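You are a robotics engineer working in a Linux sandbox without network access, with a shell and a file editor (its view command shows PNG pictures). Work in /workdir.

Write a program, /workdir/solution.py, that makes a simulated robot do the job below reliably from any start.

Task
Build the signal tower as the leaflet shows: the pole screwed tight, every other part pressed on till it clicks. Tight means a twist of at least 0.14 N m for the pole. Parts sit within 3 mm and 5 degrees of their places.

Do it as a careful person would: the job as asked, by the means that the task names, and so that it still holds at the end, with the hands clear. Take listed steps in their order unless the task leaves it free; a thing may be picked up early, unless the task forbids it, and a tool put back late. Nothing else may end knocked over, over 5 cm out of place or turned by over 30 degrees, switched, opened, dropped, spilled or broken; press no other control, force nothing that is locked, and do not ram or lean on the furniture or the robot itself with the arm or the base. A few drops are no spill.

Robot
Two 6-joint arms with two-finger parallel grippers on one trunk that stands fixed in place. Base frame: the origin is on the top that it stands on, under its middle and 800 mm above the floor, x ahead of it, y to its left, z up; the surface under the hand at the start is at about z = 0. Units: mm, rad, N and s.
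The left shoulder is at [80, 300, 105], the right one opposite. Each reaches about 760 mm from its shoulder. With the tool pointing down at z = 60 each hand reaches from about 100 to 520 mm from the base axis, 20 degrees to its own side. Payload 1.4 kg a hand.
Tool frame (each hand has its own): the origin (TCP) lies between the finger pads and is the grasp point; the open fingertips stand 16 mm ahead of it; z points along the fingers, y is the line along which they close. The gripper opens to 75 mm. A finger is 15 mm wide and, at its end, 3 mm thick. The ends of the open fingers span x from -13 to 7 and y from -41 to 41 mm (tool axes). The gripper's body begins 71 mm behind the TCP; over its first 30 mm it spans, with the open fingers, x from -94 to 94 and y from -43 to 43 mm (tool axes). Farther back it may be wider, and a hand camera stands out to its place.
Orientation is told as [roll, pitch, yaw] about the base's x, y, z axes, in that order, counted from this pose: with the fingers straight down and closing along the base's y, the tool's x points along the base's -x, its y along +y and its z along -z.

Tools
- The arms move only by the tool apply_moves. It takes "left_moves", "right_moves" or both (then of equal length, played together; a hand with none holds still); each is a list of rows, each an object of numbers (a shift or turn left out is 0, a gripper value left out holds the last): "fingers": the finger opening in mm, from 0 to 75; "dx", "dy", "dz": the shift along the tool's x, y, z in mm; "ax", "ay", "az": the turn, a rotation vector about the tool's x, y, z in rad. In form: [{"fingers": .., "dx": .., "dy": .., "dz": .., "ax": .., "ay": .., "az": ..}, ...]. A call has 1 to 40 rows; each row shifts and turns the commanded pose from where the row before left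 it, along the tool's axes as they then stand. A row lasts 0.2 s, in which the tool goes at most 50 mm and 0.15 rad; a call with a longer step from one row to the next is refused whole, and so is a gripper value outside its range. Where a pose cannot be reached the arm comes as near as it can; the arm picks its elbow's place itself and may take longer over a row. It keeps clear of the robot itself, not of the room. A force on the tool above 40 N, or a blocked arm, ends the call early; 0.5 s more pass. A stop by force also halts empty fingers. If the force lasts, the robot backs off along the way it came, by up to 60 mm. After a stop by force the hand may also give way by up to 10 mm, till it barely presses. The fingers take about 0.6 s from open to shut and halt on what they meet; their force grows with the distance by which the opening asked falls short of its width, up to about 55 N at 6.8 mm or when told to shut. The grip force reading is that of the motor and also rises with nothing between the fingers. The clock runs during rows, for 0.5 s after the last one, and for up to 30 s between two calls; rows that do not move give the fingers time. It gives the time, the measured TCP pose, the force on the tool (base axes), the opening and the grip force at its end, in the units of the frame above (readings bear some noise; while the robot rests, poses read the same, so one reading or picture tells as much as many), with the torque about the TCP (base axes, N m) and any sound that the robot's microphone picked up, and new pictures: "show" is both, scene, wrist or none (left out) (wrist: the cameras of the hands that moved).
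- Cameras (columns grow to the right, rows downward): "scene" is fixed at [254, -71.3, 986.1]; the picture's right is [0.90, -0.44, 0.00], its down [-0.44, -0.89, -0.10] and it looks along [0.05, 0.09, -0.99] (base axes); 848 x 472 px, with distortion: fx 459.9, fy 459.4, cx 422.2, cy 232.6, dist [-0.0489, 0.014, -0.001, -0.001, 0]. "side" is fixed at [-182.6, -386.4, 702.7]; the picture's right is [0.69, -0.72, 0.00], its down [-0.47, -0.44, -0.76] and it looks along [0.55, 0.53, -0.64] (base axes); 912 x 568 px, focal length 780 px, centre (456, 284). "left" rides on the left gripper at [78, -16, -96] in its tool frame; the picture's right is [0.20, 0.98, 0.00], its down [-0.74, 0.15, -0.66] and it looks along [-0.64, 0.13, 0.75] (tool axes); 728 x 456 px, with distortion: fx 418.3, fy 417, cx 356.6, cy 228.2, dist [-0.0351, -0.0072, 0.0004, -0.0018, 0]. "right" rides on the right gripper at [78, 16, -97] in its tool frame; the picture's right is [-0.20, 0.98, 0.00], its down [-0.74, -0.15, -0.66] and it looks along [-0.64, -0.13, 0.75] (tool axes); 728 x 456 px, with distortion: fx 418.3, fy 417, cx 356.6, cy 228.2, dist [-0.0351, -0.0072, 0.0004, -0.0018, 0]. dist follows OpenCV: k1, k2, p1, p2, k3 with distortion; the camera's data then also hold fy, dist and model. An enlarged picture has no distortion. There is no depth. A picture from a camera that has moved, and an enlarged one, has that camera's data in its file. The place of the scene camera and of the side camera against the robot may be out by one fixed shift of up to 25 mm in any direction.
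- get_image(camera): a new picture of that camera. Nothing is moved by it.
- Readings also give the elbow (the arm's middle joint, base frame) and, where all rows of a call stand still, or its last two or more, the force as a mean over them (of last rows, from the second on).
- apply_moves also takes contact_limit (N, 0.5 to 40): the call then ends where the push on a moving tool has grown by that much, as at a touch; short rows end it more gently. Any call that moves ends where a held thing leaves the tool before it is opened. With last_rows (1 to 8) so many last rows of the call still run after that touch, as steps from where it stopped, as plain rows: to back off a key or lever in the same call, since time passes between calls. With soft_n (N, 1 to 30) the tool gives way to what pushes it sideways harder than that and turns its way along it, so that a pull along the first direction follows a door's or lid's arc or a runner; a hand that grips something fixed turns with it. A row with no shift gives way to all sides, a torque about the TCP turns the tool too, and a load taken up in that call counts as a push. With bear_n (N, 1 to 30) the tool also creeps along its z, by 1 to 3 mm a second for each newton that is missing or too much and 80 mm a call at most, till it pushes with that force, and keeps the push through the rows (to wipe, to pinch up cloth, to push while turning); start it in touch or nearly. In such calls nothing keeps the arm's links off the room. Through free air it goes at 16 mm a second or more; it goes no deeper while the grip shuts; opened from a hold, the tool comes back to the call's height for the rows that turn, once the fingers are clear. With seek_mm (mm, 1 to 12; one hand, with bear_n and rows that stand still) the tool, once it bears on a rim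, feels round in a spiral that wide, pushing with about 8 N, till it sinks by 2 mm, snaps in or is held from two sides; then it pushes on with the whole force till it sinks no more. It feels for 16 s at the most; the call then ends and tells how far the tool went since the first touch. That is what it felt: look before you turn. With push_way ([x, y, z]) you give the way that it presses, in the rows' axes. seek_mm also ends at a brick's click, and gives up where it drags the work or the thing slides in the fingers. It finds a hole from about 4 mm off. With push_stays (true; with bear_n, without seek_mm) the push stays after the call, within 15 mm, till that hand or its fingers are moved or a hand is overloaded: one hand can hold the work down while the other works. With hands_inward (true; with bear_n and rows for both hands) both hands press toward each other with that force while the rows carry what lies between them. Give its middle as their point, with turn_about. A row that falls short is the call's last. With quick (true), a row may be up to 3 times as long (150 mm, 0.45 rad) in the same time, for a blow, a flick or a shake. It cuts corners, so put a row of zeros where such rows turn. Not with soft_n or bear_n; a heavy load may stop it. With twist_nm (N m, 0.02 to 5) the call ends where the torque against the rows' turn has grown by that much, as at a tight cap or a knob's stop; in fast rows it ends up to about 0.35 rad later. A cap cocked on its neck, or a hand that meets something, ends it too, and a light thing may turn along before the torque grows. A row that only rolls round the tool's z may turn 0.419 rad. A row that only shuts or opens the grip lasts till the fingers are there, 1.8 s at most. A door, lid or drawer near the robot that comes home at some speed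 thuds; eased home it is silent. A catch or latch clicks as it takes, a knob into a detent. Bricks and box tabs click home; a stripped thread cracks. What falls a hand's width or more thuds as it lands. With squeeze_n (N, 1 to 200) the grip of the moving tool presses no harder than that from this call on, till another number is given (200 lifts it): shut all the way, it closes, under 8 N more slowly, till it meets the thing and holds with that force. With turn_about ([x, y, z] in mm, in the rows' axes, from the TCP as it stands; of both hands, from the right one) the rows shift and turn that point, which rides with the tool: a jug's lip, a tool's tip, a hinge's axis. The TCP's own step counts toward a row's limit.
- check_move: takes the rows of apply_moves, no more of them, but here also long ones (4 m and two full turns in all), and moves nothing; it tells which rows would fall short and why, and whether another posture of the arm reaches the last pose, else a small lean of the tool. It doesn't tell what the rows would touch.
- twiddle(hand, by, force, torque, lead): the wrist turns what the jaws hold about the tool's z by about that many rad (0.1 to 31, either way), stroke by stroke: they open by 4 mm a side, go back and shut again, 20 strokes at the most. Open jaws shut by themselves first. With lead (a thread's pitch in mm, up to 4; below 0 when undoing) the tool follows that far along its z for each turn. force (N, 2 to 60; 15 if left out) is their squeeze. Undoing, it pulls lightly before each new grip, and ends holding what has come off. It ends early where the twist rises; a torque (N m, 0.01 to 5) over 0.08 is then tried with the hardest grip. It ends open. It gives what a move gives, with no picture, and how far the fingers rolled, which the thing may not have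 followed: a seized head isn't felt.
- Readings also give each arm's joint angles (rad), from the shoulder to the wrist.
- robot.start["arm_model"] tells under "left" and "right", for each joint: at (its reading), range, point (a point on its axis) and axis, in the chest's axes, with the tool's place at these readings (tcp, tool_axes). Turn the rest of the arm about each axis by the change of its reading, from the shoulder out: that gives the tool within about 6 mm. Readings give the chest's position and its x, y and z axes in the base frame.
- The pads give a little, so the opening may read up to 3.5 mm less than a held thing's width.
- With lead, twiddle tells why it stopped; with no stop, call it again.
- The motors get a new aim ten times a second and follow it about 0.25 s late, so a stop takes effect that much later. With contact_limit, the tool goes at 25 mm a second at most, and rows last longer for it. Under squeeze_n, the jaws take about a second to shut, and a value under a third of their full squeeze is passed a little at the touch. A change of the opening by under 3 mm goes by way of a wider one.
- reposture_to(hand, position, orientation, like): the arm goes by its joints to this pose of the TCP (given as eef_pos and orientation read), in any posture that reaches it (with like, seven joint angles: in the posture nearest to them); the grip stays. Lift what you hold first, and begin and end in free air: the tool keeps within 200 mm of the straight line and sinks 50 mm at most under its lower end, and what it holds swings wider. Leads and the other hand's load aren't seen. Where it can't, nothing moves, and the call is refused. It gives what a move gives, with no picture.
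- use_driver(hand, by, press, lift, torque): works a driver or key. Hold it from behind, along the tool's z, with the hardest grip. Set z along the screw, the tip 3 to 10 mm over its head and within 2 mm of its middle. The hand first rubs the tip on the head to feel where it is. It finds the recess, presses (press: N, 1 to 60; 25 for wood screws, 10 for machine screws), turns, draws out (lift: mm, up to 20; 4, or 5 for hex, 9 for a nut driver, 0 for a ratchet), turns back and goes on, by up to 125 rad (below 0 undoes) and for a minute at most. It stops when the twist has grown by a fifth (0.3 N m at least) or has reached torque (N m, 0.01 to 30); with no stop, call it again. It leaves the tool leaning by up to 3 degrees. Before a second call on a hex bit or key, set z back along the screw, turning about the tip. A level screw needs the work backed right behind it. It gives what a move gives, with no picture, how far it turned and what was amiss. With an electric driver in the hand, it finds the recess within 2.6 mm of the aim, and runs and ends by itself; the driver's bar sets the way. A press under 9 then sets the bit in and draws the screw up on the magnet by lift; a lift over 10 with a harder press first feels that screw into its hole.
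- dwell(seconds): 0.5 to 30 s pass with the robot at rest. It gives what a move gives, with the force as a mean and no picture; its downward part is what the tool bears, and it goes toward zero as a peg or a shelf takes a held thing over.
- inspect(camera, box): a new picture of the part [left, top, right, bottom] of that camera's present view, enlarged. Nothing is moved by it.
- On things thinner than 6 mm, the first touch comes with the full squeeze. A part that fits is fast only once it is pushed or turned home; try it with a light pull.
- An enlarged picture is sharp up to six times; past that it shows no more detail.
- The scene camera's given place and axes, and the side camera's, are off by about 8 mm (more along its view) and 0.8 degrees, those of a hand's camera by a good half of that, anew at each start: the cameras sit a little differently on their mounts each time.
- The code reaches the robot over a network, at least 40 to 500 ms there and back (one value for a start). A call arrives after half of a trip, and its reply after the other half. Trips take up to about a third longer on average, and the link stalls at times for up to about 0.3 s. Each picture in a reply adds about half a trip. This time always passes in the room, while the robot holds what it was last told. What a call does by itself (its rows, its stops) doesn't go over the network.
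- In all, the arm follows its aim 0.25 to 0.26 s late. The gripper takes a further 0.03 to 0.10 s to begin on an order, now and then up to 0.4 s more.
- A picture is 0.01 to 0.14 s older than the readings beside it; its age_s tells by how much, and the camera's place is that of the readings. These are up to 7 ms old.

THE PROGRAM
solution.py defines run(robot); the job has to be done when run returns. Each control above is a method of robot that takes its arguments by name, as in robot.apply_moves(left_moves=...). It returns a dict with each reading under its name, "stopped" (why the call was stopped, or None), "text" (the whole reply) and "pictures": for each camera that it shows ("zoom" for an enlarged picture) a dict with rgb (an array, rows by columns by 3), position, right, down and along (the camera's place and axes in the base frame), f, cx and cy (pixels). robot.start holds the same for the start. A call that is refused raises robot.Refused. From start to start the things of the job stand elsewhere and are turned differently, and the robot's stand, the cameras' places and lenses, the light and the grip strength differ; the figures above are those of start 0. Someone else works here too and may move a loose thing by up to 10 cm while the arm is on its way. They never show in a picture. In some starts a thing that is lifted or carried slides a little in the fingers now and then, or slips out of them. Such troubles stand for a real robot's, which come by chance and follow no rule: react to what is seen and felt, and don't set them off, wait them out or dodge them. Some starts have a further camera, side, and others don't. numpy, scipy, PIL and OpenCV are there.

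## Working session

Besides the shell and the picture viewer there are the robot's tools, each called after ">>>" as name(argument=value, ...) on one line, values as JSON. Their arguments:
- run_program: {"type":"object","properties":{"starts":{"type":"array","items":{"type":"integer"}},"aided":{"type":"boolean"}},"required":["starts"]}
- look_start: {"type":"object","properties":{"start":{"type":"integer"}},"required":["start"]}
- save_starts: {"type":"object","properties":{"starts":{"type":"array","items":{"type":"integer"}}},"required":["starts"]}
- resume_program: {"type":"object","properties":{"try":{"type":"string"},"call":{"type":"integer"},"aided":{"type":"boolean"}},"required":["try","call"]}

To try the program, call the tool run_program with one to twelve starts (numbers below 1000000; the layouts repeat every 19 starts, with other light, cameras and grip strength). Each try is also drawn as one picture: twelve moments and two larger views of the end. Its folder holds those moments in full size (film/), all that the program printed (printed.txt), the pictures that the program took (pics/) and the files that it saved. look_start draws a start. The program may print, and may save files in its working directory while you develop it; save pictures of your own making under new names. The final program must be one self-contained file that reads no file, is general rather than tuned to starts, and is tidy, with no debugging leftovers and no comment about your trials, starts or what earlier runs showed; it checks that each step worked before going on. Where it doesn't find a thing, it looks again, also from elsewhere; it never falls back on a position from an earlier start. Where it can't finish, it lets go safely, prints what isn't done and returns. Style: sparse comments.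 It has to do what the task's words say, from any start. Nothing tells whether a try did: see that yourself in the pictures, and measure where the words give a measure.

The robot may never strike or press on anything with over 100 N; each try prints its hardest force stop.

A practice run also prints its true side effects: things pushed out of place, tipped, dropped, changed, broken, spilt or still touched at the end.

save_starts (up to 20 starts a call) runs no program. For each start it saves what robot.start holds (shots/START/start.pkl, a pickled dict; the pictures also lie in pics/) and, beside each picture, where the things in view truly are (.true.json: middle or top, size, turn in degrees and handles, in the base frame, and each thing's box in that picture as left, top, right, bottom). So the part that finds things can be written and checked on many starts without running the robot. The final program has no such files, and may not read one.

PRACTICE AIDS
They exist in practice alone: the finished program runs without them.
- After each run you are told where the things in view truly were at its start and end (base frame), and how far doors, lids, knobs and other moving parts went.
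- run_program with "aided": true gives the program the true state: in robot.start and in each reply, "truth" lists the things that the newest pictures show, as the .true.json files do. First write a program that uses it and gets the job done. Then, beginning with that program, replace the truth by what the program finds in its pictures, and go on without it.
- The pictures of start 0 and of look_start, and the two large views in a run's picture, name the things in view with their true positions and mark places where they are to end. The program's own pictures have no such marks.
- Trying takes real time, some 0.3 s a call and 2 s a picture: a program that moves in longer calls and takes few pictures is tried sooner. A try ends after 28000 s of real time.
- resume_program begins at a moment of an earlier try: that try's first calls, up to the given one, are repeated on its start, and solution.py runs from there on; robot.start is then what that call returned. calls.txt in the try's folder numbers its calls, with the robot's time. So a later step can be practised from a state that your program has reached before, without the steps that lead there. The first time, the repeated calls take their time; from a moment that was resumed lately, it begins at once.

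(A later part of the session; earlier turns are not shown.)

```bash
cd /workdir; cat src/f_plan.py src/xdev.py
```

```text
# ---------------------------------------------------------------- paths and grasps

# Balls that fill a finger (x, z, radius) and the rest of the left hand (x, y, z, radius), in the tool's frame.
FINGER_BALLS = np.array([(5, 14.5, 1.5), (0, 14.5, 1.5), (-5, 14.5, 1.5), (4, 7, 3), (-3, 7, 3), (-10, 7, 3),
                         (3, -2, 4.5), (-6, -2, 4.5), (-15, -2, 4.5), (2, -14, 7), (-12, -14, 7), (-25, -14, 7),
                         (0, -28, 10), (-18, -28, 10), (-36, -28, 10), (-2, -44, 14), (-28, -44, 14), (-54, -44, 14),
                         (-8, -60, 14), (-45, -60, 14), (-80, -60, 14)])
HAND_BALLS = np.array([(-44, 15, -98, 32), (-44, -15, -98, 32), (-5, 0, -98, 30), (-70, 0, -92, 26), (-44, 0, -135, 35),
                       (35, -5, -120, 14), (60, -10, -118, 14), (88, -16, -107, 22)])
# Where a part's axis may cross the pads (x, z, cost), and at which of its heights.
PAD_POINTS = np.array([(0, 5, 0), (0, 10, .8), (-2, 11.5, 1.5), (2, 11.5, 1.5)])
GRIP_HEIGHTS = {POLE: (28, 38), TERMINAL: (17, 22), LAMP: (21, 24), LENS: (23, 29), COVER: (9, 11)}
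BACK_OFF, HOPELESS = 55., 60.


def clearance(world, arm, q, opening, without=None):
    """For postures q: the gaps of the hand's, the load's and the links' balls to obstacles, and to the table."""
    shoulder, elbow, wrist, cross, p, R = arm.chain.links(q)
    x, z, r = FINGER_BALLS.T
    balls = [np.c_[x, side * (opening / 2 + r), z, r] for side in (1, -1)] + [HAND_BALLS * [1, arm.side, 1, 1]]
    if arm.held and arm.held[0] is not without:
        shape, hold = arm.held[0].shape, arm.held[1]
        balls += [[(*hold.at(h), shape.radius * 1.15) for h in shape.height * np.array([.3, .7])]]
    balls = np.vstack(balls)
    X = p[..., None, :] + balls[:, :3] @ np.swapaxes(R, -1, -2)
    upper = unit(elbow - shoulder)[..., None, :]
    along = np.clip(((X - shoulder[..., None, :]) * upper).sum(-1, keepdims=True), 0, Chain.UPPER)
    own = length(X - shoulder[..., None, :] - along * upper) - 42
    links = [cross, wrist, *(elbow + k * (wrist - elbow) for k in (0, .25, .5, .75)), (shoulder + elbow) / 2]
    X = np.concatenate([X, np.stack(links, -2)], -2)
    radii = np.r_[balls[:, 3], [45] * len(links)]
    gaps = world.gap(X, without)
    gaps[..., :len(balls)] = np.minimum(gaps[..., :len(balls)], own)
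    return gaps - radii, X[..., 2] - radii


def shifted(arm, q, shift):
    """The posture with the TCP shifted, and the tool leaning outward no more than it must; None if there is none."""
    p, R = arm.pose(q)
    options = arm.joints(p + shift, rot(np.outer(np.radians(np.arange(0, 60, 3)), heading(q[0] - np.pi / 2))) @ R)
    options = options[arm.room(options) > .03]
    return options[0] if len(options) else None


def route(world, arm, goal):
    """Stations to a posture that keep off what is known, and above what may not be."""
    def detours(q):
        vias = [shifted(arm, q, up * UP - back * heading(q[0])) for up, back in zip(*grid((0, 40, 85, 140, 220), (0, 100)))]
        return np.array([q] + [via for via in vias[1:] if via is not None])

    def cost(a, b):
        path = np.linspace(a, b, 18)
        gap, low = (d.min(-1) for d in clearance(world, arm, path, max(arm.opening, arm.grip)))
        tip = np.gradient(arm.pose(path)[0], axis=0)
        way = length(tip) + 6 * length(b - a)
        return (way * (1 + (np.maximum(35 - gap, 0) / 5) ** 2 + 500 * (np.minimum(gap, low) < 2))
                + length(tip[..., :2]) * np.maximum(CLUTTER_TOP - low, 0) / 3).sum(0)

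    first, last = detours(arm.q), detours(goal)
    total = cost(first[:1], first)[:, None] + cost(first[:, None], last[None]) + cost(last, last[:1])
    i, j = np.unravel_index(total.argmin(), total.shape)
    return ([first[i]] if i else []) + ([last[j]] if j else []) + [goal]


def viewpoints(world, arm, target, distances, without=None):
    """Postures from which the hand's camera sees a point above the fingers, and their lines of sight."""
    lean, side, roll, distance = grid(np.radians(np.arange(-5, 62, 8)), np.radians(np.arange(-45, 46, 15)),
                                      np.radians(np.arange(-90, 91, 22.5)), distances)
    R = about(2, bearing(target - arm.chain.base)) @ about(1, -lean) @ about(0, side) @ about(2, roll) @ DOWN
    sight = R @ arm.mount[1] @ unit(np.array([0, -.26, 1]))
    q = arm.joints(target - distance[:, None] * sight - R @ arm.mount[0], R)
    fine = arm.room(q) > .1
    q, sight, distance = q[fine], sight[fine], distance[fine]
    gaps, heights = clearance(world, arm, q, 75.)
    ray = target - sight[:, None] * np.linspace(60, distance, 8).T[..., None]
    fine = (gaps.min(-1) > 25) & (heights.min(-1) > CLUTTER_TOP - 10) & (world.gap(ray, without).min(-1) > 12)
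    return q[fine], sight[fine]


def wide(part):
    """The opening with which the fingers come down around a part."""
    return 2 * part.shape.radius + 15


def holds_of(part):
    """The ways to hold a part, as poses in the tool's frame, and what speaks against each."""
    slant, point, height = grid(np.radians(np.arange(-130, 131, 10)), range(len(PAD_POINTS)), GRIP_HEIGHTS[part.shape])
    axis = np.c_[np.sin(slant), 0 * slant, -np.cos(slant)]
    x, z, cost = PAD_POINTS[point].T
    return Pose(np.c_[x, 0 * x, z] - height[:, None] * axis, axis), cost + (height - height.min()) / 20


def tool_poses(pose, holds, turns):
    """Tool poses, by hold and by turn about the part's axis, that put the held part in a pose."""
    level = unit(np.cross(pose.axis, UP + [1e-3, 0, 0]))
    outer = np.array([np.cross(level, pose.axis), level, pose.axis]).T @ about(2, turns)
    across = unit(np.cross([0, 1, 0], holds.axis))
    inner = np.stack([across, np.cross(holds.axis, across), holds.axis], -2).reshape(-1, 1, 3, 3)
    R = outer @ inner
    return pose.p - (R @ holds.p.reshape(-1, 1, 3, 1))[..., 0], R


def grasp_costs(world, arm, part, p, R, rise):
    """How awkward and how tight each tool pose is, with room to back off and to lift by rise. Also gives the postures."""
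    q = np.array([arm.joints(p + shift, R) for shift in (0, -BACK_OFF / 2 * R[..., 2], -BACK_OFF * R[..., 2], rise * UP)])
    room = arm.room(q).min(0)
    fine, cost = room > .04, np.full(room.shape, np.inf)
    gaps = np.minimum(*clearance(world, arm, q[:2, fine], wide(part), part))
    finger = np.interp(FINGER_BALLS[:, 1], [-40, 7], [14, 4])
    wanted = np.r_[finger, finger, [20] * (gaps.shape[-1] - 2 * len(finger))]
    cost[fine] = (3 * (np.maximum(1 - gaps / wanted, 0) ** 2).sum(-1).max(0) + 25 * (gaps.min((0, -1)) < -1)
                  + 3 * ramp(room[fine], .2, .04) ** 2 + .15 * (q[0, fine, 4:] ** 2).sum(-1))
    return cost, q[0]


def best_grasps(world, arm, part, pose, holds, step=15., rise=30.):
    """For each hold of a part in a pose: the least cost, and the posture that has it."""
    cost, q = grasp_costs(world, arm, part, *tool_poses(pose, holds, np.radians(np.arange(0, 360, step))), rise)
    return cost.min(1), q[np.arange(len(q)), cost.argmin(1)]


def rise_over_tower(world, part):
    """How far over its seat a part is when it clears the tower's top."""
    return max(pose.p[2] + shape.height for shape, pose in world.tower()) - part.seat


def mounting_costs(world, arm, part, holds, step=15.):
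    cost, q = best_grasps(world, arm, part, world.seat(part), holds, step, rise_over_tower(world, part) + 25)
    slant = np.degrees(np.arctan2(holds.axis[..., 0], -holds.axis[..., 2]))
    return cost + ((slant + 20) / 45) ** 2, q


def stagings(world, part, upright_only=False):
    """Poses in which a part could be put down on a free bit of the table."""
    spots = np.transpose(grid(np.arange(200, 421, 20.), np.arange(-160, 261, 20.), [0.]))
    room = np.min([world.gap(spots + z * UP, part) for z in (2, 40)], 0)
    tower = length(spots - world.foot)
    merit = np.minimum(room, 70) + np.minimum(tower, 200) / 8 - length(spots - [300, 50, 0]) / 20
    poses = []
    for _ in range(2):
        spot = spots[merit.argmax()]
        merit[length(spots - spot) < 120] -= 100
        poses += [Pose(spot, UP)] + [Pose(spot + part.shape.radius * UP - part.shape.height / 2 * axis, axis)
                                     for axis in heading(np.radians(np.arange(0, 360, 30))) if part.shape is not COVER]
    return poses


def plan_grasp(world, arms, part, pose, failed):
    """The best way to take a part to the tower: (arm, hold, posture, None), or with a pose to put it down in first."""
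    holds, own = holds_of(part)
    picks = [best_grasps(world, arm, part, pose, holds) for arm in arms]
    picking = np.array([cost + own + sum(10 * ramp(length(q - other), .6, .2) for other in failed) for cost, q in picks])
    picking[np.isnan(picking)] = np.inf
    mounting = np.array([mounting_costs(world, arm, part, holds)[0] for arm in arms])
    plans = [(picking + mounting, None)]
    if plans[0][0].min() > 16:
        for staging in stagings(world, part):
            there = np.array([best_grasps(world, arm, part, staging, holds, 30. if staging.tilt < 45 else 180.)[0] for arm in arms])
            toll = 8 + 8 * (part.shape is LAMP and staging.tilt < 45)
            plans.append((picking + there + toll + min((there + own + mounting).min(), 40), staging))
    cost, staging = min(plans, key=lambda plan: plan[0].min())
    if cost.min() > 2 * HOPELESS:
        raise Setback("no hand can get at it")
    a, h = np.unravel_index(cost.argmin(), cost.shape)
    return arms[a], Pose(holds.p[h], holds.axis[h]), picks[a][1][h], staging


def plan_strokes(world, arms, pole):
    """The arm, and its tool poses from the start to the end of the longest clockwise stroke around the pole."""
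    slant = np.radians(np.arange(-40, 41, 10))
    axis = np.c_[np.sin(slant), 0 * slant, -np.cos(slant)]
    p, R = tool_poses(pole, Pose([0, 0, 5] - 34 * axis, axis), -np.radians(np.arange(0, 720, 7.5)))
    strokes = []
    for arm in arms:
        cost, q = grasp_costs(world, arm, STACK[0], p, R, 0.)
        steady = (np.maximum(cost[:, 1:], cost[:, :-1]) < 5) & (abs(np.diff(q, axis=1)).max(-1) < .3)
        for h, row in enumerate(steady):
            for run, in ndimage.find_objects(ndimage.label(row)[0]):
                span = slice(run.start, min(run.stop, run.start + 28) + 1)
                strokes.append((span.stop - span.start - 12 * abs(slant[h]), arm, p[h, span], R[h, span]))
    if not strokes:
        raise Setback("no hand has room to turn the pole")
    return max(strokes, key=lambda stroke: stroke[0])[1:]


# ======== development hooks
import builtins, pickle, time, traceback, sys
np.set_printoptions(precision=1, suppress=True, linewidth=200)
_T = {}; _LOG = []; _B = []; _N = [0]
def trace(*a):
    with open('trace.txt', 'a') as f: builtins.print(*a, file=f)
def print(*a):
    builtins.print(*a); trace('!!!!', *a)
class _Count:
    def __init__(s, robot): s.r = robot; s.start = robot.start; s.Refused = robot.Refused
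    def __getattr__(s, k):
        def f(**kw):
            _N[0] += 1; r = getattr(s.r, k)(**kw)
            for t in r.get('truth') or []: _T[t['name']] = t
            return r
        return f
def _caller(n=2):
    f = sys._getframe(n); out = []
    while f and len(out) < 2:
        if f.f_code.co_name not in ('glide', 'fingers', 'go', 'wrapped', '<genexpr>', '<lambda>', '<listcomp>'): out.append(f.f_code.co_name)
        f = f.f_back
    return '<'.join(out)
def _wrap(owner, name, after):
    old = owner[name] if isinstance(owner, dict) else getattr(owner, name)
    def wrapped(*a, **k):
        out = None; t = time.process_time()
        try:
            out = old(*a, **k); return out
        finally:
            try: after(out, time.process_time() - t, *a, **k)
            except Exception: trace(traceback.format_exc())
    owner.__setitem__(name, wrapped) if isinstance(owner, dict) else setattr(owner, name, wrapped)
def _played(out, t, a, *r, **k):
    r = a.reply; h = a.name; p, R = a.pose()
    more = [l for l in r['text'].split('\n') if l and not l.startswith(('left_', 'right_', 'time_s', 'chest', 'left joints', 'right joints', 'truth', 'head'))]
    trace(f"  #{_N[0]} {r['time_s']:.0f}s {h[0]} {_caller(3)}", p, 'lag', np.round(1000 * (a.aim - a.read)).astype(int), 'F', r[h + '_wrist_force'], 'Mz', r[h + '_moment'][2], 'op', r[h + '_opening'], r[h + '_gripper_force'], r['stopped'] or '', more or '')
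_wrap(Arm, 'play', _played)
_V = []
def _keep(v, tag):
    v.n = len(_V); _V.append(0); v.marks = []
    pickle.dump((tag, dict(rgb=cv2.imencode('.png', v.rgb)[1], f=v.f[0], fy=v.f[1], cx=v.c[0], cy=v.c[1]), v.t, v.R, v.extra), open('views.pkl', 'ab'))
def _looked(v, t, a, *r, **k):
    v.extra = dict(arm=a.name, q=a.q, read=a.read, pose=a.pose(), opening=a.opening, held=a.held and (a.held[0].name, a.held[1].p, a.held[1].axis), call=_N[0]); _keep(v, _caller(3))
_wrap(Arm, 'look', _looked)
def _topped(v, t, *a, **k): v.extra = dict(call=_N[0], truth=dict(_T)); _keep(v, 'top')
_wrap(globals(), 'top_view', _topped)
def _truth(part):
    t = _T.get({'foot': 'tower foot'}.get(part.name, part.name.replace(' lamp', ' plug-in lamp')))
    return t and (np.array(t['centre']), t['tilt'])
def _mark(v, shape, pose):
    if hasattr(v, 'n'): pickle.dump((v.n, [k for k, s in globals().items() if s is shape and k.isupper()][0], pose.p, pose.axis), open('marks.pkl', 'ab'))
def _refound(out, t, v, part, pose, *a, **k):
    _mark(v, part.shape, out[0]); trace(f'    view {v.n} refind {part.name}', out[0].p - pose.p, f'turned {degrees_between(out[0].axis, pose.axis):.1f} share {out[1]:.2f} like {likeness(v, part, out[0]):.2f}')
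_wrap(globals(), 'refind', _refound)
def _searched(out, t, v, part, *a, **k):
    if out and k.get('close'): _mark(v, part.shape, out[0][1]); trace(f'    view {v.n} search {part.name} {t:.1f}s', [(round(float(s), 2), round(float(p.tilt))) for s, p in out[:5]])
_wrap(globals(), 'search', _searched)
def _updated(out, t, w, v, parts):
    trace(f'  survey view {v.n} {t:.0f}s foot', w.foot, 'leaflet', w.leaflet[0], 'gain', np.round(w.gain, 3))
    for part, (s, pose) in w.leads.items(): _mark(v, part.shape, pose)
    trace('    ', ' | '.join(f'{part.name} {s:.2f} {w.real(pose.at(part.shape.height / 2))[:2].round().astype(int)} {pose.tilt:.0f}' for part, (s, pose) in w.leads.items()))
_wrap(World, 'update', _updated)
def _inspected(out, t, b, part, guess):
    trace('  inspect', part.name, out and (out.at(part.shape.height / 2), round(out.tilt), out.at(part.shape.height / 2) - guess.at(part.shape.height / 2)), 'truth', _truth(part))
_wrap(Builder, 'inspect', _inspected)
def _slant(h): return round(float(np.degrees(np.arctan2(h.axis[0], -h.axis[2]))), 1)
def _planned(out, t, w, arms, part, pose, failed):
    if out:
        arm, hold, q, st = out; trace(f'  plan {part.name} {t:.1f}s', arm.name, 'slant', _slant(hold), hold.p, 'q', np.degrees(q).round(), 'pick', best_grasps(w, arm, part, pose, hold)[0], 'mount', mounting_costs(w, arm, part, hold)[0], st and ('staging', st.p, st.axis))
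_wrap(globals(), 'plan_grasp', _planned)
_oldhold = Builder.check_hold
def check_hold(b, arm):
    part, h0 = arm.held; _oldhold(b, arm); h1 = arm.held[1]
    trace(f'    view {len(_V) - 1} hold', h1.at(part.shape.height / 2) - h0.at(part.shape.height / 2), 'slant', _slant(h0), '->', _slant(h1), 'y', h1.p[1].round(1))
    P = h1.out_of(*arm.pose()); pickle.dump((len(_V) - 1, [k for k, s in globals().items() if s is part.shape and k.isupper()][0], P.p, P.axis), open('marks.pkl', 'ab'))
Builder.check_hold = check_hold
def _calibrated(f, t, arms, sight, tips, foot):
    res = [Pose(seen.p * [1, 1, a.zoom], seen.axis).out_of(*a.camera(read + a.offsets)) for a, read, seen in sight]
    trace(f'  calibrated {t:.1f}s foot', f, 'truth', _truth(BASE), 'n', len(sight), 'rms', np.sqrt(np.mean([(r.p - f) ** 2 for r in res], 0)), np.degrees(np.sqrt(np.mean([r.axis[:2] ** 2 for r in res]))).round(2))
    for a in arms: trace('    ', a.name, np.degrees(a.offsets), a.mount_error[:3], np.degrees(a.mount_error[3:]), round(a.zoom, 3))
_wrap(globals(), 'calibrate', _calibrated)
def _stroked(out, t, *a):
    if out: trace('  strokes', out[0].name, 7.5 * (len(out[1]) - 1), 'deg, lean', degrees_between(-out[2][0][:, 2], UP).round())
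_wrap(globals(), 'plan_strokes', _stroked)
_run = run
def run(robot):
    t = time.time()
    try: _run(_Count(robot))
    except Exception: trace(traceback.format_exc()); raise
    finally: trace('END calls', _N[0], 'cpu', round(time.process_time()), 'real', round(time.time() - t))
```

```bash
cd /workdir; cat src/g_build.py
```

```text
# ---------------------------------------------------------------- the job

PARKED = np.array([1.55, -.25, 1.75, .9, 0, 0])
POLE_UNSCREWED, TIGHT = 5.3, .2


class Builder:
    def __init__(self, robot):
        self.robot = robot
        self.arms = [Arm(robot, "left"), Arm(robot, "right")]
        self.world = World(self.arms)
        self.failed_grasps, self.on_tower = [], False

    def go(self, arm, q, fingers=None):
        """To a posture through free air, with the other arm out of the way."""
        for other in self.arms:
            if other is not arm:
                self.park(other)
        arm.play(route(self.world, arm, q), fingers)

    def park(self, arm):
        goal = PARKED * [arm.side, 1, 1, 1, 1, 1] + arm.offsets
        if abs(arm.q - goal).max() > .1:
            arm.play(route(self.world, arm, goal))
            arm.synchronise()

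    def survey(self):
        for arm in sorted(self.arms, key=lambda arm: -arm.pose()[0][2]):
            self.park(arm)
        in_hand = [arm.held[0] for arm in self.arms if arm.held]
        self.world.update(top_view(self.robot), [part for part in STACK if part not in self.world.built + in_hand])
        if BASE not in self.world.leads:
            raise Setback("the foot is not in sight")

    # ------------------------------------------------------------ calibration

    def calibrate(self):
        """Both hands look at the foot from many sides; that shows how their true poses differ from the read ones."""
        world, sightings, tips = self.world, [], {}
        self.survey()
        before = world.leads[BASE][1].p
        for arm in self.arms:
            seen, tips[arm.name] = self.tour(arm)
            sightings += seen
        self.survey()
        if length(world.leads[BASE][1].p - before) > 4:
            raise Setback("the foot was moved")
        world.foot = calibrate(self.arms, sightings, tips, world.foot)
        world.register(before, world.foot)

    def tour(self, arm, count=7):
        postures, sights = viewpoints(self.world, arm, self.world.foot + 10 * UP, (230, 290, 370))
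        postures = postures[sights[:, 2] < -.45]
        if len(postures) < count:
            raise Setback("the foot can't be looked at")
        spread = postures * [3, 2, 2, 1.5, 1.3, .7]
        chosen = [length(spread - spread.mean(0)).argmin()]
        while len(chosen) < count:
            chosen.append(length(spread[:, None] - spread[chosen]).min(1).argmax())
        sightings, tips, foot = [], [], Pose(self.world.foot, UP)
        while chosen:
            nearest = chosen.pop(abs(postures[chosen] - arm.q).max(1).argmin())
            self.go(arm, postures[nearest], 75)
            view = arm.look()
            pose, share = refind(view, BASE, foot, 85, (-20, -10, 0, 10, 20), reach=4)
            in_hand = View(dict(rgb=view.rgb, f=view.f[0], fy=view.f[1], cx=view.c[0], cy=view.c[1]), *arm.mount)
            tips.append(find_tips(in_hand, 75.))
            if share > .5:
                view = arm.look(pose.at(10), 72)
                pose, share = fit(view, FOOT, pose)
            if share > .6:
                sightings.append((arm, arm.read, pose.within(view.t, view.R)))
        if len(sightings) < count - 2:
            raise Setback("the foot is not where it was")
        tip = np.median([tip for tip, _ in sorted(tips, key=lambda found: -found[1])[:3]], 0)
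        return sightings, [(tip - arm.mount[0]) @ arm.mount[1]] * 3

    # ------------------------------------------------------------ finding and taking a part

    def inspect(self, part, guess):
        """Looks at a part closely, from up to three sides. Gives its pose, or None if it isn't there."""
        shape, views, poses = part.shape, [], []
        for _ in range(3):
            middle, options = guess.at(shape.height / 2), []
            for arm in self.arms:
                q, sight = viewpoints(self.world, arm, middle, (190, 230, 290), part)
                cost = (2 * abs(sight[:, 2] + .78) + 4 * ramp(abs(sight @ guess.axis), .3 if guess.tilt > 60 else .78, 1)
                        + length(arm.pose(q)[0] - middle) / 100 + .3 * length(q[:, 4:]) + .5 * length(q - arm.q)
                        + sum(5 * ramp(sight @ unit(middle - view.t), .75, 1) for view in views))
                options += [(c, arm, posture) for c, posture in zip(cost, q)]
            if not options:
                return None
            _, arm, q = min(options, key=lambda option: option[0])
            self.go(arm, q, 75)
            view = arm.look(middle, shape.radius + 40)
            view.blockers += [solid(*below) for below in self.world.tower()[1:]]
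            views.append(view)
            spot = middle - resting_height(shape, guess.axis) * UP
            found = search(view, part, [spot], 32, (0, 20, 45, 70, 90, 180), 5, close=True)
            poses += [pose for _, pose in found[:4] if abs((pose.at(shape.height / 2) - middle)[2]) < 30]
            if not poses:
                return None
            scores = np.array([[likeness(v, part, fit(v, shape, pose, 2., spread=(2, 2, 2), tilt_spread=.5)[0]) for v in views]
                               for pose in poses]).mean(1) + [.03 * pose.axis[2] for pose in poses]
            best, guess = scores.max(), poses[scores.argmax()]
            rival = max([score for score, pose in zip(scores, poses) if degrees_between(pose.axis, guess.axis) > 12], default=0)
            if best < .4:
                return None
            if best > .6 and best - rival > .07 and abs(unit(middle - view.t) @ guess.axis) < .9:
                break
        return guess if best > .5 else None

    def locate(self, part):
        world, half = self.world, part.shape.height / 2
        if self.on_tower:
            self.on_tower = False
            pose = self.inspect(part, Pose(world.seat(part).at(4), UP))
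            if pose:
                return pose
        if part in world.leads:
            lead = world.leads[part][1]
            pose = self.inspect(part, Pose(world.real(lead.p), lead.axis))
            if pose:
                world.register(lead.at(half), pose.at(half))
                return pose
            del world.leads[part]
        world.misses.append((part, lead.at(half) if part in world.leads else np.zeros(3)))
        raise Setback("it is not where it seemed to be")

    def pick(self, arm, part, pose, hold, q):
        shape, (p, R) = part.shape, arm.pose(q)
        self.go(arm, arm.joints(p - BACK_OFF * R[:, 2], R), wide(part))
        view = arm.look(pose.at(shape.height / 2), shape.height / 2 + shape.radius + 5)
        found, _ = refind(view, part, pose, 10, prior=pose, spread=(5, 5, 2), tilt_spread=2.)
        if likeness(view, part, found) < .3:
            raise Setback("it is no longer there")
        R = turn_between(pose.axis, found.axis) @ R
        p = found.p - R @ hold.p
        self.failed_grasps.append(q)
        arm.glide(p - 25 * R[:, 2], R, 1.5, step=12.)
        if arm.glide(p, R, 1.) > 3:
            raise Setback("the fingers met something")
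        arm.fingers(0, squeeze_n=200)
        arm.fingers(0)
        if not arm.grips(shape):
            raise Setback("the grasp missed")
        arm.held = part, found.within(*arm.pose())
        self.world.leads.pop(part, None)
        arm.glide(p + 30 * UP, R)
        self.check_hold(arm)
        self.failed_grasps.pop()

    def check_hold(self, arm):
        """Measures how the part sits in the fingers now."""
        (part, hold), (p, R) = arm.held, arm.pose()
        shape, expected = part.shape, hold.out_of(p, R)
        if not arm.grips(shape):
            raise Setback("it slipped out")
        view = arm.look(expected.at(shape.height / 2), shape.height / 2 + shape.radius + 5)
        starts = [expected, climb(view, part, slide(view, part, [expected], 14)[0][1])]
        poses = [fit(view, shape, start, prior=expected, spread=(4, 4, 4), tilt_spread=8.)[0] for start in starts]
        hold = max(poses, key=lambda pose: likeness(view, part, pose) + .03 * (pose is poses[0])).within(p, R)
        axis = unit(hold.axis * [1, 0, 1])
        arm.held = part, Pose(hold.at(shape.height / 2) - shape.height / 2 * axis, axis)

    def let_go(self, arm, opening):
        arm.fingers(opening)
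        arm.held = None
        self.back_off(arm)

    def back_off(self, arm):
        p, R = arm.pose()
        for shift in ([40 * UP] if arm.held else []) + [-BACK_OFF * R[:, 2], -BACK_OFF / 2 * R[:, 2]]:
            if arm.room(arm.line(p + shift, R)).min() > -.01:
                return arm.glide(p + shift, R, step=12.)

    def put_down(self, arm, poses):
        part, hold = arm.held
        cost, q, pose = min(((*best_grasps(self.world, arm, part, pose, hold), pose) for pose in poses), key=lambda o: o[0][0])
        if cost[0] > HOPELESS:
            raise Setback("there is no place to put it down")
        p, R = arm.pose(q[0])
        self.go(arm, arm.joints(p + 30 * UP, R))
        arm.glide(p - .5 * UP, R, 1.5, step=4.)
        self.let_go(arm, wide(part))
        return pose

    def fetch(self, part):
        """Takes a part so that it can go on the tower, if need be by putting it down the right way round first."""
        pose = self.locate(part)
        for _ in range(4):
            arm, hold, q, staging = plan_grasp(self.world, self.arms, part, pose, self.failed_grasps)
            self.pick(arm, part, pose, hold, q)
            if staging is None:
                return arm
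            pose = self.inspect(part, self.put_down(arm, [staging]))
            if pose is None:
                raise Setback("it rolled away")
        raise Setback("it can't be turned the right way round")

    # ------------------------------------------------------------ putting a part on

    def sight_tower(self, arm, p, R):
        """From near a tool pose: measures where the tower stands, by its topmost wide part."""
        world = self.world
        anchor = [part for part in world.built if part.shape.radius > 20][-1]
        seat, above = world.seat(anchor), world.tower()[world.built.index(anchor) + 1:]

        def blockers(q):
            held = [(arm.held[0].shape, arm.held[1].out_of(*arm.pose(q)))] if arm.held else []
            return [solid(*thing, 2.) for thing in above + held]

        def merit(shift):
            q = arm.joints(p + shift, R)
            if arm.room(q) < .02 or np.min(clearance(world, arm, q, arm.grip if not arm.held else arm.opening)) < 3:
                return -9 - length(shift)
            eye = arm.eye(q)
            eye.blockers += blockers(q)
            return min(eye.share_seen(anchor.shape, seat), .7) - length(shift) / 250

        level = unit(np.cross(R[:, 1], UP))
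        shift = max((a * level + b * R[:, 1] + c * UP for a, b, c in zip(*grid((0, -30, 30, -60, 60), (0, -40, 40), (0, 20)))), key=merit)
        self.go(arm, arm.joints(p + shift, R))
        if arm.held:
            self.check_hold(arm)
        view = arm.look(seat.at(anchor.shape.height / 2), anchor.shape.radius + 25)
        view.blockers += blockers(arm.q)
        pose, share = refind(view, anchor, seat, 20, prior=seat, spread=(15, 15, 1.5), tilt_spread=.5)
        if share < .45:
            raise Setback("the tower is not where it was")
        world.foot = pose.at(anchor.shape.height / 2) * [1, 1, 0]
        return view

    def mount(self, arm):
        """Sets the held part on the tower and presses until it clicks; the pole is only set on its stud."""
        world, (part, hold) = self.world, arm.held
        cost, q = mounting_costs(world, arm, part, hold, 5.)
        if cost[0] > HOPELESS / 2:
            self.put_down(arm, stagings(world, part))
            raise Setback("it sits badly in the fingers")
        (p, R), rise = arm.pose(q[0]), rise_over_tower(world, part)
        self.sight_tower(arm, p + (rise + 18) * UP, R)
        hold, seat, clicks = arm.held[1], world.seat(part), arm.clicks
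        R = turn_between(R @ hold.axis, UP) @ R
        p = seat.at(POLE_UNSCREWED * (part.shape is POLE)) - R @ hold.p
        self.on_tower = True
        arm.glide(p + (rise + 12) * UP, R, step=12.)
        arm.glide(p + (rise + 3 - POLE_UNSCREWED * (part.shape is POLE)) * UP, R, .7)
        arm.glide(p, R, step=3.)

        def press(force, aside=0.):
            arm.play([arm.loaded(arm.joints(p + aside, R), seat.p, -force * UP)], step=12.)
            return (arm.pose()[0] - p)[2]

        def clicked():
            return arm.clicks > clicks

        if not clicked() and press(3) > 3:
            for aside in [radius * way for radius in (3, 6) for way in heading(np.arange(0, 6, 1.05))]:
                if press(3, aside) < 3 or clicked():
                    break
            else:
                raise Setback("it doesn't go in")
        if part.shape is not POLE:
            if not any(clicked() or press(force) < -3 for force in (6, 9, 12, 16, 20, 25, 25)) or not clicked():
                raise Setback("it doesn't click")
        world.built.append(part)
        self.on_tower = False
        arm.play([arm.q])
        self.let_go(arm, wide(part))

    def screw(self):
        """Turns the pole stroke by stroke. The squeeze is such that the fingers slip before the thread could strip."""
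        world, pole = self.world, STACK[0]
        arm, p, R = plan_strokes(world, self.arms, Pose(world.seat(pole).at(POLE_UNSCREWED / 2), UP))
        middle, before = len(p) // 2, world.foot
        arm.grip = wide(pole)
        self.sight_tower(arm, p[middle] - BACK_OFF * R[middle, :, 2], R[middle])
        p = p + world.foot - before
        arm.glide(p[middle] - BACK_OFF * R[middle, :, 2], R[middle], step=12.)
        arm.glide(p[middle], R[middle], 1.)
        way = arm.joints(p, R)
        pressing = [arm.loaded(q, world.seat(pole).p, -4 * UP) for q in way]
        at, free, tight = middle, np.inf, 0
        for _ in range(int(7 * 48 / len(way))):
            arm.play(way[at::-1])
            arm.glide(p[0], R[0], 1.)
            arm.fingers(0, squeeze_n=40)
            arm.fingers(0)
            if not arm.grips(POLE):
                raise Setback("the fingers missed the pole")
            arm.play(pressing + pressing[-1:] * 2)
            twist, at = arm.reply[arm.name + "_moment"][2], len(way) - 1
            free = min(free, twist)
            tight = tight + 1 if twist - free > .17 else 0
            arm.play([arm.q])
            arm.fingers(wide(pole))
            if tight == 2:
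                break
        arm.play(way[:middle - 1:-1])
        self.back_off(arm)
        if tight < 2:
            raise Setback("the pole doesn't get tight")

    # ------------------------------------------------------------ the whole job

    def recover(self):
        """After a setback: opens hands that hold nothing, and brings the arms into free air."""
        for arm in self.arms:
            if abs(arm.q[0]) < 1.4:
                if arm.held and not arm.grips(arm.held[0].shape):
                    arm.held = None
                if not arm.held:
                    arm.fingers(min(75, max(arm.grip, arm.opening + 15)))
                self.back_off(arm)

    def add(self, part):
        if part not in self.world.built:
            self.survey()
            self.mount(next((arm for arm in self.arms if arm.held), None) or self.fetch(part))

    def persist(self, name, step, tries):
        for _ in range(tries):
            try:
                step()
                return True
            except Setback as setback:
                print(f"{name}: {setback}")
                self.recover()
        return False

    def build(self):
        if not self.persist("calibration", self.calibrate, 4):
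            return
        for part in STACK:
            self.failed_grasps = []
            if not self.persist(part.name, lambda: self.add(part), 8):
                return
            if part.shape is POLE and not self.persist("screwing", self.screw, 3):
                return
        for arm in self.arms:
            self.park(arm)
        print("The tower is built.")


def run(robot):
    Builder(robot).build()
```

```bash
cd /workdir; sed -n 171,206p runs/018_start0/trace.txt | cut -c1-170; echo ...; tail -n 12 runs/018_start0/trace.txt | cut -c1-200; ls runs/018_start0 runs/018_start0/film
```

```text
  #202 401s l back_off<let_go [406.3 109.  147.4] lag [  0 -14 -13   6  -1  -3] F [0.1, 0.2, -1.1] Mz 0.03 op 65.0 0.1  
  #203 406s l park<survey [ 68.3 622.4 230.6] lag [ 4 -6  7 -8 -2  6] F [-0.1, 1.3, 1.7] Mz -0.01 op 65.0 0.0  
  survey view 43 3s foot [426.4  96.9   0. ] leaflet [535.  66.   0.] gain (1.025+0.019j)
     green lamp 0.76 [507 292] 5 | green lens 0.87 [ 261 -111] 1 | yellow lamp 0.87 [205 254] 1 | yellow lens 0.92 [ 285 -203] 1 | red lens 0.81 [397 -53] 0 | top cover 0
  #212 417s l inspect<locate [475.5 289.   92.5] lag [  0  16 -16   6   5  -3] F [-1.6, -0.4, -1.1] Mz 0.03 op 75.0 0.0  
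    view 44 search green lamp 2.3s [(0.89, 1), (0.89, 1), (0.69, 45), (0.62, 178), (0.62, 178)]
  inspect green lamp (array([508. , 298. ,  18.5]), 1, array([ 1. ,  5.6, -3.7])) truth (array([511., 297.,  16.]), 0)
  plan green lamp 0.5s left slant -20.0 [ 8.2  0.  27.6] q [-0. 31. 86. 42. -2. -8.] pick [0.] mount [0.5] None
  #214 422s l pick<fetch [487.5 298.3  89.6] lag [  7  14   3  -1  -9 -11] F [0.2, 0.3, 1.3] Mz 0.0 op 32.3 0.0  
    view 45 refind green lamp [ 0.6  1.9 -0.7] turned 0.2 share 0.94 like 0.83
  #216 424s l pick<fetch [496.6 301.2  53.9] lag [  6  23 -11   9  -8  -7] F [-1.8, 0.3, -0.1] Mz 0.01 op 32.3 0.0  
  #217 425s l pick<fetch [497.7 300.8  54.5] lag [  1  11 -13   9  -3  -1] F [-1.5, 0.7, -0.1] Mz -0.02 op 32.3 0.2  
  #218 426s l pick<fetch [505.8 299.6  31. ] lag [-2 16  3 -3  3  4] F [-0.4, 0.2, 1.1] Mz -0.07 op 32.3 0.1  
  #219 427s l pick<fetch [505.3 301.2  31. ] lag [ 1  9 -9  0 -5 -5] F [-2.3, -0.7, -0.7] Mz 0.0 op 32.3 0.1  
  #220 428s l pick<fetch [507.6 299.5  31.7] lag [ -3  -5  15 -10   1  -1] F [1.2, 0.7, 0.6] Mz 0.02 op 32.3 0.0  
  #221 429s l pick<fetch [505.1 300.8  28.9] lag [ 1 -5  5 -4  0 -3] F [0.8, 0.0, -0.1] Mz 0.0 op 32.3 0.1  
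  #222 431s l pick<fetch [505.  300.6  28.8] lag [ 1 -5  4 -3 -1 -3] F [-1.1, -0.7, 0.1] Mz 0.02 op 15.9 55.0  
  #223 432s l pick<fetch [505.  300.6  28.8] lag [ 1 -5  4 -3 -1 -3] F [0.6, -0.8, 0.6] Mz 0.03 op 15.9 54.8  
  #224 434s l pick<fetch [506.4 299.5  58.1] lag [ -2 -20  -6   3   3   2] F [-0.2, -0.8, -0.7] Mz 0.03 op 15.9 55.1  
    view 46 hold [-1.6  0.6  1.5] slant -19.7 -> -21.3 y 0.3
  #226 438s l sight_tower<mount [422.   98.  152.1] lag [ -1 -19  13  -9  10   6] F [1.7, -0.9, 1.8] Mz -0.03 op 15.9 55.3  
    view 47 hold [ 0.3  0.7 -0.2] slant -21.3 -> -21.6 y 0.9
    view 48 refind terminal unit [-2.4  1.6  3.2] turned 0.1 share 0.94 like 0.82
  #229 440s l mount<add [419.5 100.2 146.2] lag [ -3 -19  10  -6   7   7] F [2.7, -1.0, 0.5] Mz -0.01 op 15.9 55.4  
  #230 441s l mount<add [418.9 100.4 138.6] lag [ -1 -16  11  -8   2   3] F [1.5, -0.7, 0.7] Mz -0.02 op 15.9 55.0  
  #231 442s l mount<add [418.2 100.9 139.4] lag [ -2 -12  -9   2   5   3] F [-0.5, -0.3, -2.0] Mz -0.01 op 15.9 55.2  
  #232 443s l mount<add [418.7 100.3 140.6] lag [ -3 -11  -8  -8   8   5] F [0.6, -0.4, -0.6] Mz -0.03 op 15.9 55.3  
  #233 445s l mount<add [419.  100.4 131.8] lag [ -2  -9  20 -16   7   4] F [2.8, -0.6, 4.4] Mz 0.04 op 15.9 54.9  ['heard: snap']
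  #234 446s l mount<add [419.  100.3 131.9] lag [0 0 1 0 0 0] F [1.5, -0.5, 0.5] Mz 0.04 op 15.9 55.3  
  #235 448s l let_go<mount [419.1 100.5 131.8] lag [0 0 0 0 0 0] F [0.7, -0.1, 0.9] Mz 0.01 op 31.7 0.1  
  #236 450s l back_off<let_go [401.9 111.3 181.1] lag [  1 -13 -15  11  -2  -4] F [0.2, -0.1, -0.8] Mz -0.02 op 31.7 0.1  
  #237 455s l park<survey [ 68.6 622.8 229. ] lag [  6 -12   8 -10  -3   5] F [0.1, 1.0, 1.7] Mz 0.0 op 31.7 0.1  
  survey view 49 4s foot [424.1  98.5   0. ] leaflet [535.  66.   0.] gain (1.027+0.024j)
     green lens 0.87 [ 264 -107] 1 | yellow lamp 0.87 [205 258] 1 | yellow lens 0.92 [ 288 -200] 1 | red lens 0.81 [399 -48] 0 | top cover 0.92 [249 332] 1 | red lamp 0.7
  #246 469s r inspect<locate [ 243.  -126.   103.4] lag [  3   9  11 -10  -3  -3] F [-0.1, -0.5, 1.1] Mz 0.03 op 74.9 0.0  
    view 50 search green lens 5.7s [(0.85, 1), (0.85, 1), (0.65, 180), (0.65, 180), (0.42, 89)]
...
  #446 850s l mount<add [414.9 105.9 258.7] lag [-6 -9  2 -2  6  2] F [0.5, 0.0, 1.0] Mz -0.03 op 48.5 54.8  
  #447 850s l mount<add [413.6 106.3 260.5] lag [ -3   6 -15   7   1   3] F [-1.1, 0.5, -1.3] Mz -0.01 op 48.5 55.0  
  #448 852s l mount<add [415.6 105.2 262.3] lag [-2  2 -1 -8  2  5] F [-0.3, 0.2, -0.9] Mz 0.03 op 48.5 55.2  
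  #449 852s l mount<add [415.1 105.5 258.9] lag [ -1 -12   7   1   0   5] F [1.7, -1.2, 1.4] Mz -0.05 op 48.5 54.7  
  #450 854s l mount<add [416.1 104.8 253.9] lag [-3 -9 13  1  4  6] F [1.5, 0.2, 3.1] Mz 0.01 op 48.5 55.3  
  #451 855s l press<mount [415.2 104.  252.1] lag [ 1 16  9 46  3  0] F [1.1, -0.1, 2.0] Mz 0.04 op 48.5 54.9  ['heard: snap']
  #452 856s l mount<add [416.  104.1 252.5] lag [-3  1 -2  5  5 -1] F [0.5, -0.1, 1.2] Mz 0.01 op 48.5 54.7  
  #453 858s l let_go<mount [415.7 104.3 251.9] lag [-1  1 -3  4 -2 -3] F [0.5, -0.2, 1.3] Mz -0.02 op 63.7 0.1  
  #454 860s l back_off<let_go [387.8 122.  295.1] lag [  0  -7 -20  16  -3  -6] F [0.5, -1.4, -0.5] Mz -0.01 op 63.7 0.1  
  #455 864s l park<build [ 69.4 623.  231.5] lag [  9 -11  16 -13  -6   5] F [0.3, -0.5, 1.6] Mz 0.03 op 63.7 0.3  
!!!! The tower is built.
END calls 456 cpu 227 real 1074
runs/018_start0:
calls.txt
film
film.png
marks.pkl
pics
printed.txt
solution.py
trace.txt
views.pkl

runs/018_start0/film:
00_0s.png
01_66s.png
02_91s.png
03_134s.png
04_196s.png
05_273s.png
06_345s.png
07_455s.png
08_597s.png
09_707s.png
10_779s.png
11_865s.png
```

```bash
cd /workdir; sed -n 135,170p runs/018_start0/trace.txt | cut -c1-150; cat runs/018_start0/printed.txt; cat tools.py lib.py
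```

```text
  #162 332s l screw<persist [420.2  94.1  63.7] lag [  0 -31  42 -44   8   6] F [1.0, -0.4, 0.6] Mz -0.03 op 23.8 32.6  
  #163 333s l screw<persist [420.2  94.1  63.7] lag [  0 -31  42 -44   8   6] F [0.9, -0.9, -0.2] Mz -0.05 op 23.8 32.6  
  #164 339s l screw<persist [424.3  96.5  62.2] lag [ -6  -7  45 -19   0 -50] F [-1.1, -0.1, 1.6] Mz 0.38 op 24.0 32.0  
  #165 340s l screw<persist [425.1  96.7  62.9] lag [ -2 -12  22 -18   1  -4] F [-3.3, 3.1, -0.8] Mz 0.08 op 24.0 31.8  
  #166 342s l screw<persist [426.   96.5  63.9] lag [ -2 -12  25 -18   0  -2] F [-1.4, 0.5, -0.8] Mz -0.01 op 40.1 0.0  
  #167 345s l screw<persist [422.4  91.5  63.8] lag [  3 -31  45 -34  11   7] F [-0.1, -0.2, -0.3] Mz -0.04 op 40.1 0.1  
  #168 347s l back_off<screw [418.3  94.7 120.9] lag [  2 -36  41 -23   4  -1] F [-0.5, 0.6, -2.2] Mz 0.02 op 40.1 0.1  
  #169 353s l park<survey [ 73.1 620.5 233.3] lag [ 27  -7  21 -25 -20  -7] F [0.5, 0.5, 0.0] Mz 0.04 op 40.1 0.0  
  survey view 37 4s foot [422.6  94.7   0. ] leaflet [535.  66.   0.] gain (1.028+0.017j)
     terminal unit 0.74 [383 266] 1 | green lamp 0.76 [508 297] 5 | green lens 0.87 [ 262 -107] 1 | yellow lamp 0.87 [205 259] 1 | yellow lens 0.92 [ 
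  #178 365s l inspect<locate [354.6 266.2  99. ] lag [ -5   8  10 -11   8  -4] F [0.4, 0.1, 1.1] Mz 0.02 op 74.8 0.1  
    view 38 search terminal unit 4.3s [(0.69, 0), (0.69, 1), (0.47, 33), (0.46, 174), (0.28, 174)]
  inspect terminal unit (array([382.1, 261.3,  32.2]), 1, array([-1.2, -5. ,  6.9])) truth (array([384., 261.,  31.]), 0)
  plan terminal unit 0.6s left slant -20.0 [ 5.8  0.  21. ] q [ -7.   6. 119.  35.  -2.  -5.] pick [0.] mount [0.] None
  #180 371s l pick<fetch [362.3 266.4  89.8] lag [ -3   7   4  -6  -4 -10] F [0.5, 1.1, -0.1] Mz 0.05 op 65.4 0.1  
    view 39 refind terminal unit [0.4 0.1 0. ] turned 0.1 share 0.86 like 0.68
  #182 373s l pick<fetch [371.8 263.4  56.6] lag [-5  9  6 -4 -5 -8] F [-1.0, 0.4, 1.4] Mz 0.03 op 65.4 0.0  
  #183 374s l pick<fetch [371.6 264.4  57.9] lag [ -3  -5 -14   6   3  -1] F [-0.8, 0.7, -0.6] Mz 0.03 op 65.4 0.1  
  #184 376s l pick<fetch [379.9 262.4  33.6] lag [ -6   4  14 -15   3   8] F [0.6, 0.7, 1.1] Mz -0.01 op 65.4 0.1  
  #185 377s l pick<fetch [379.9 262.5  33.1] lag [ -4 -13   6  -8  -1   7] F [1.5, -0.6, -1.1] Mz 0.03 op 65.4 0.0  
  #186 378s l pick<fetch [380.9 262.   34.8] lag [ -3 -10 -10   5   1   8] F [-0.4, -0.4, -0.5] Mz 0.0 op 65.4 0.1  
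  #187 380s l pick<fetch [380.4 261.9  35.6] lag [-4 -9 -8 -1  2  4] F [-0.2, 0.0, -0.3] Mz -0.04 op 49.1 55.1  
  #188 381s l pick<fetch [380.5 261.9  35.7] lag [-4 -9 -7 -2  2  4] F [-0.5, 0.2, 0.8] Mz -0.02 op 49.1 55.1  
  #189 383s l pick<fetch [380.3 262.6  64. ] lag [ -4 -17  -7   2   4  -2] F [-0.2, 0.7, -2.5] Mz 0.01 op 49.1 54.8  
    view 40 hold [-0.1  0.3 -0.3] slant -19.8 -> -20.0 y 0.3
  #191 387s l sight_tower<mount [343.   94.7 123.6] lag [ -3  12 -18  -9   9   8] F [-1.1, 1.4, -0.8] Mz 0.0 op 49.1 55.0  
    view 41 hold [ 0.4 -0.  -0.4] slant -20.0 -> -20.2 y 0.3
    view 42 refind foot [ 3.8  2.3 -0.3] turned 0.2 share 0.77 like 0.93
  #194 390s l mount<add [423.9  98.9 117.8] lag [  3   7 -10   0  -5   0] F [-1.8, 0.8, -1.0] Mz 0.05 op 49.1 55.5  
  #195 392s l mount<add [423.   97.3 108.5] lag [  0 -12  10 -14   2   6] F [1.0, -1.0, 1.0] Mz -0.03 op 49.1 54.5  
  #196 392s l mount<add [424.   99.1 108.5] lag [  1  -9 -10 -14   0   0] F [0.0, -0.2, -0.6] Mz 0.02 op 49.1 55.0  
  #197 394s l mount<add [423.5  97.5 108.5] lag [ -4 -10  -7 -15   7   5] F [-0.2, 0.0, -1.7] Mz 0.0 op 49.1 54.6  
  #198 394s l mount<add [424.3  99.  108.7] lag [  0 -11   2 -14   5   4] F [1.1, -0.9, 0.6] Mz 0.02 op 49.1 54.7  
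  #199 396s l mount<add [422.3  97.9  97.6] lag [ -2   0  19 -27   2   3] F [0.9, 1.2, 3.3] Mz -0.14 op 49.1 55.1  ['heard: snap']
  #200 397s l mount<add [422.5  98.3  97.8] lag [-2  0  1 -1  2  0] F [1.0, 0.8, 0.3] Mz -0.04 op 49.1 54.4  
  #201 399s l let_go<mount [422.5  98.4  97.7] lag [-2  0  0  0  2  0] F [0.9, -0.4, -0.2] Mz 0.02 op 65.0 0.0  
The tower is built.
import pickle, json, numpy as np, cv2
def load(s): return pickle.load(open(f'/workdir/shots/{s}/start.pkl','rb'))
def truth(s):
    out={}
    import glob
    for f in glob.glob(f'/workdir/shots/{s}/pics/*.true.json'):
        for t in json.load(open(f))['things']: out.setdefault(t['name'],t)
    return out
def sheet(ims,cols,name,scale=1):
    h=max(i.shape[0] for i in ims); w=max(i.shape[1] for i in ims)
    rows=(len(ims)+cols-1)//cols
    S=np.zeros((rows*h,cols*w,3),np.uint8)
    for k,i in enumerate(ims):
        S[k//cols*h:k//cols*h+i.shape[0],k%cols*w:k%cols*w+i.shape[1]]=i
    if scale!=1: S=cv2.resize(S,None,fx=scale,fy=scale,interpolation=cv2.INTER_AREA if scale<1 else cv2.INTER_CUBIC)
    cv2.imwrite(name,S[...,::-1])
import glob
for f in sorted(glob.glob('/workdir/src/[a-w]_*.py')): exec(compile(open(f).read(),f,'exec'),globals())
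from tools import *
np.set_printoptions(precision=2,suppress=True,linewidth=170)
def draw(view,shape,pose,im=None,col=(0,255,255),z=1,step=None):
    im=cv2.resize(view.rgb,None,fx=z,fy=z,interpolation=cv2.INTER_CUBIC) if im is None else im
    X,T=view.outline(shape,pose,step or max(.5,5/view.scale(pose.p)/z)); X=X[view.sees(X)]
    for u in view.project(X):
        x,y=np.round((u+.5)*z-.5).astype(int); im[max(y,0):y+2,max(x,0):x+2]=col
    return im
```

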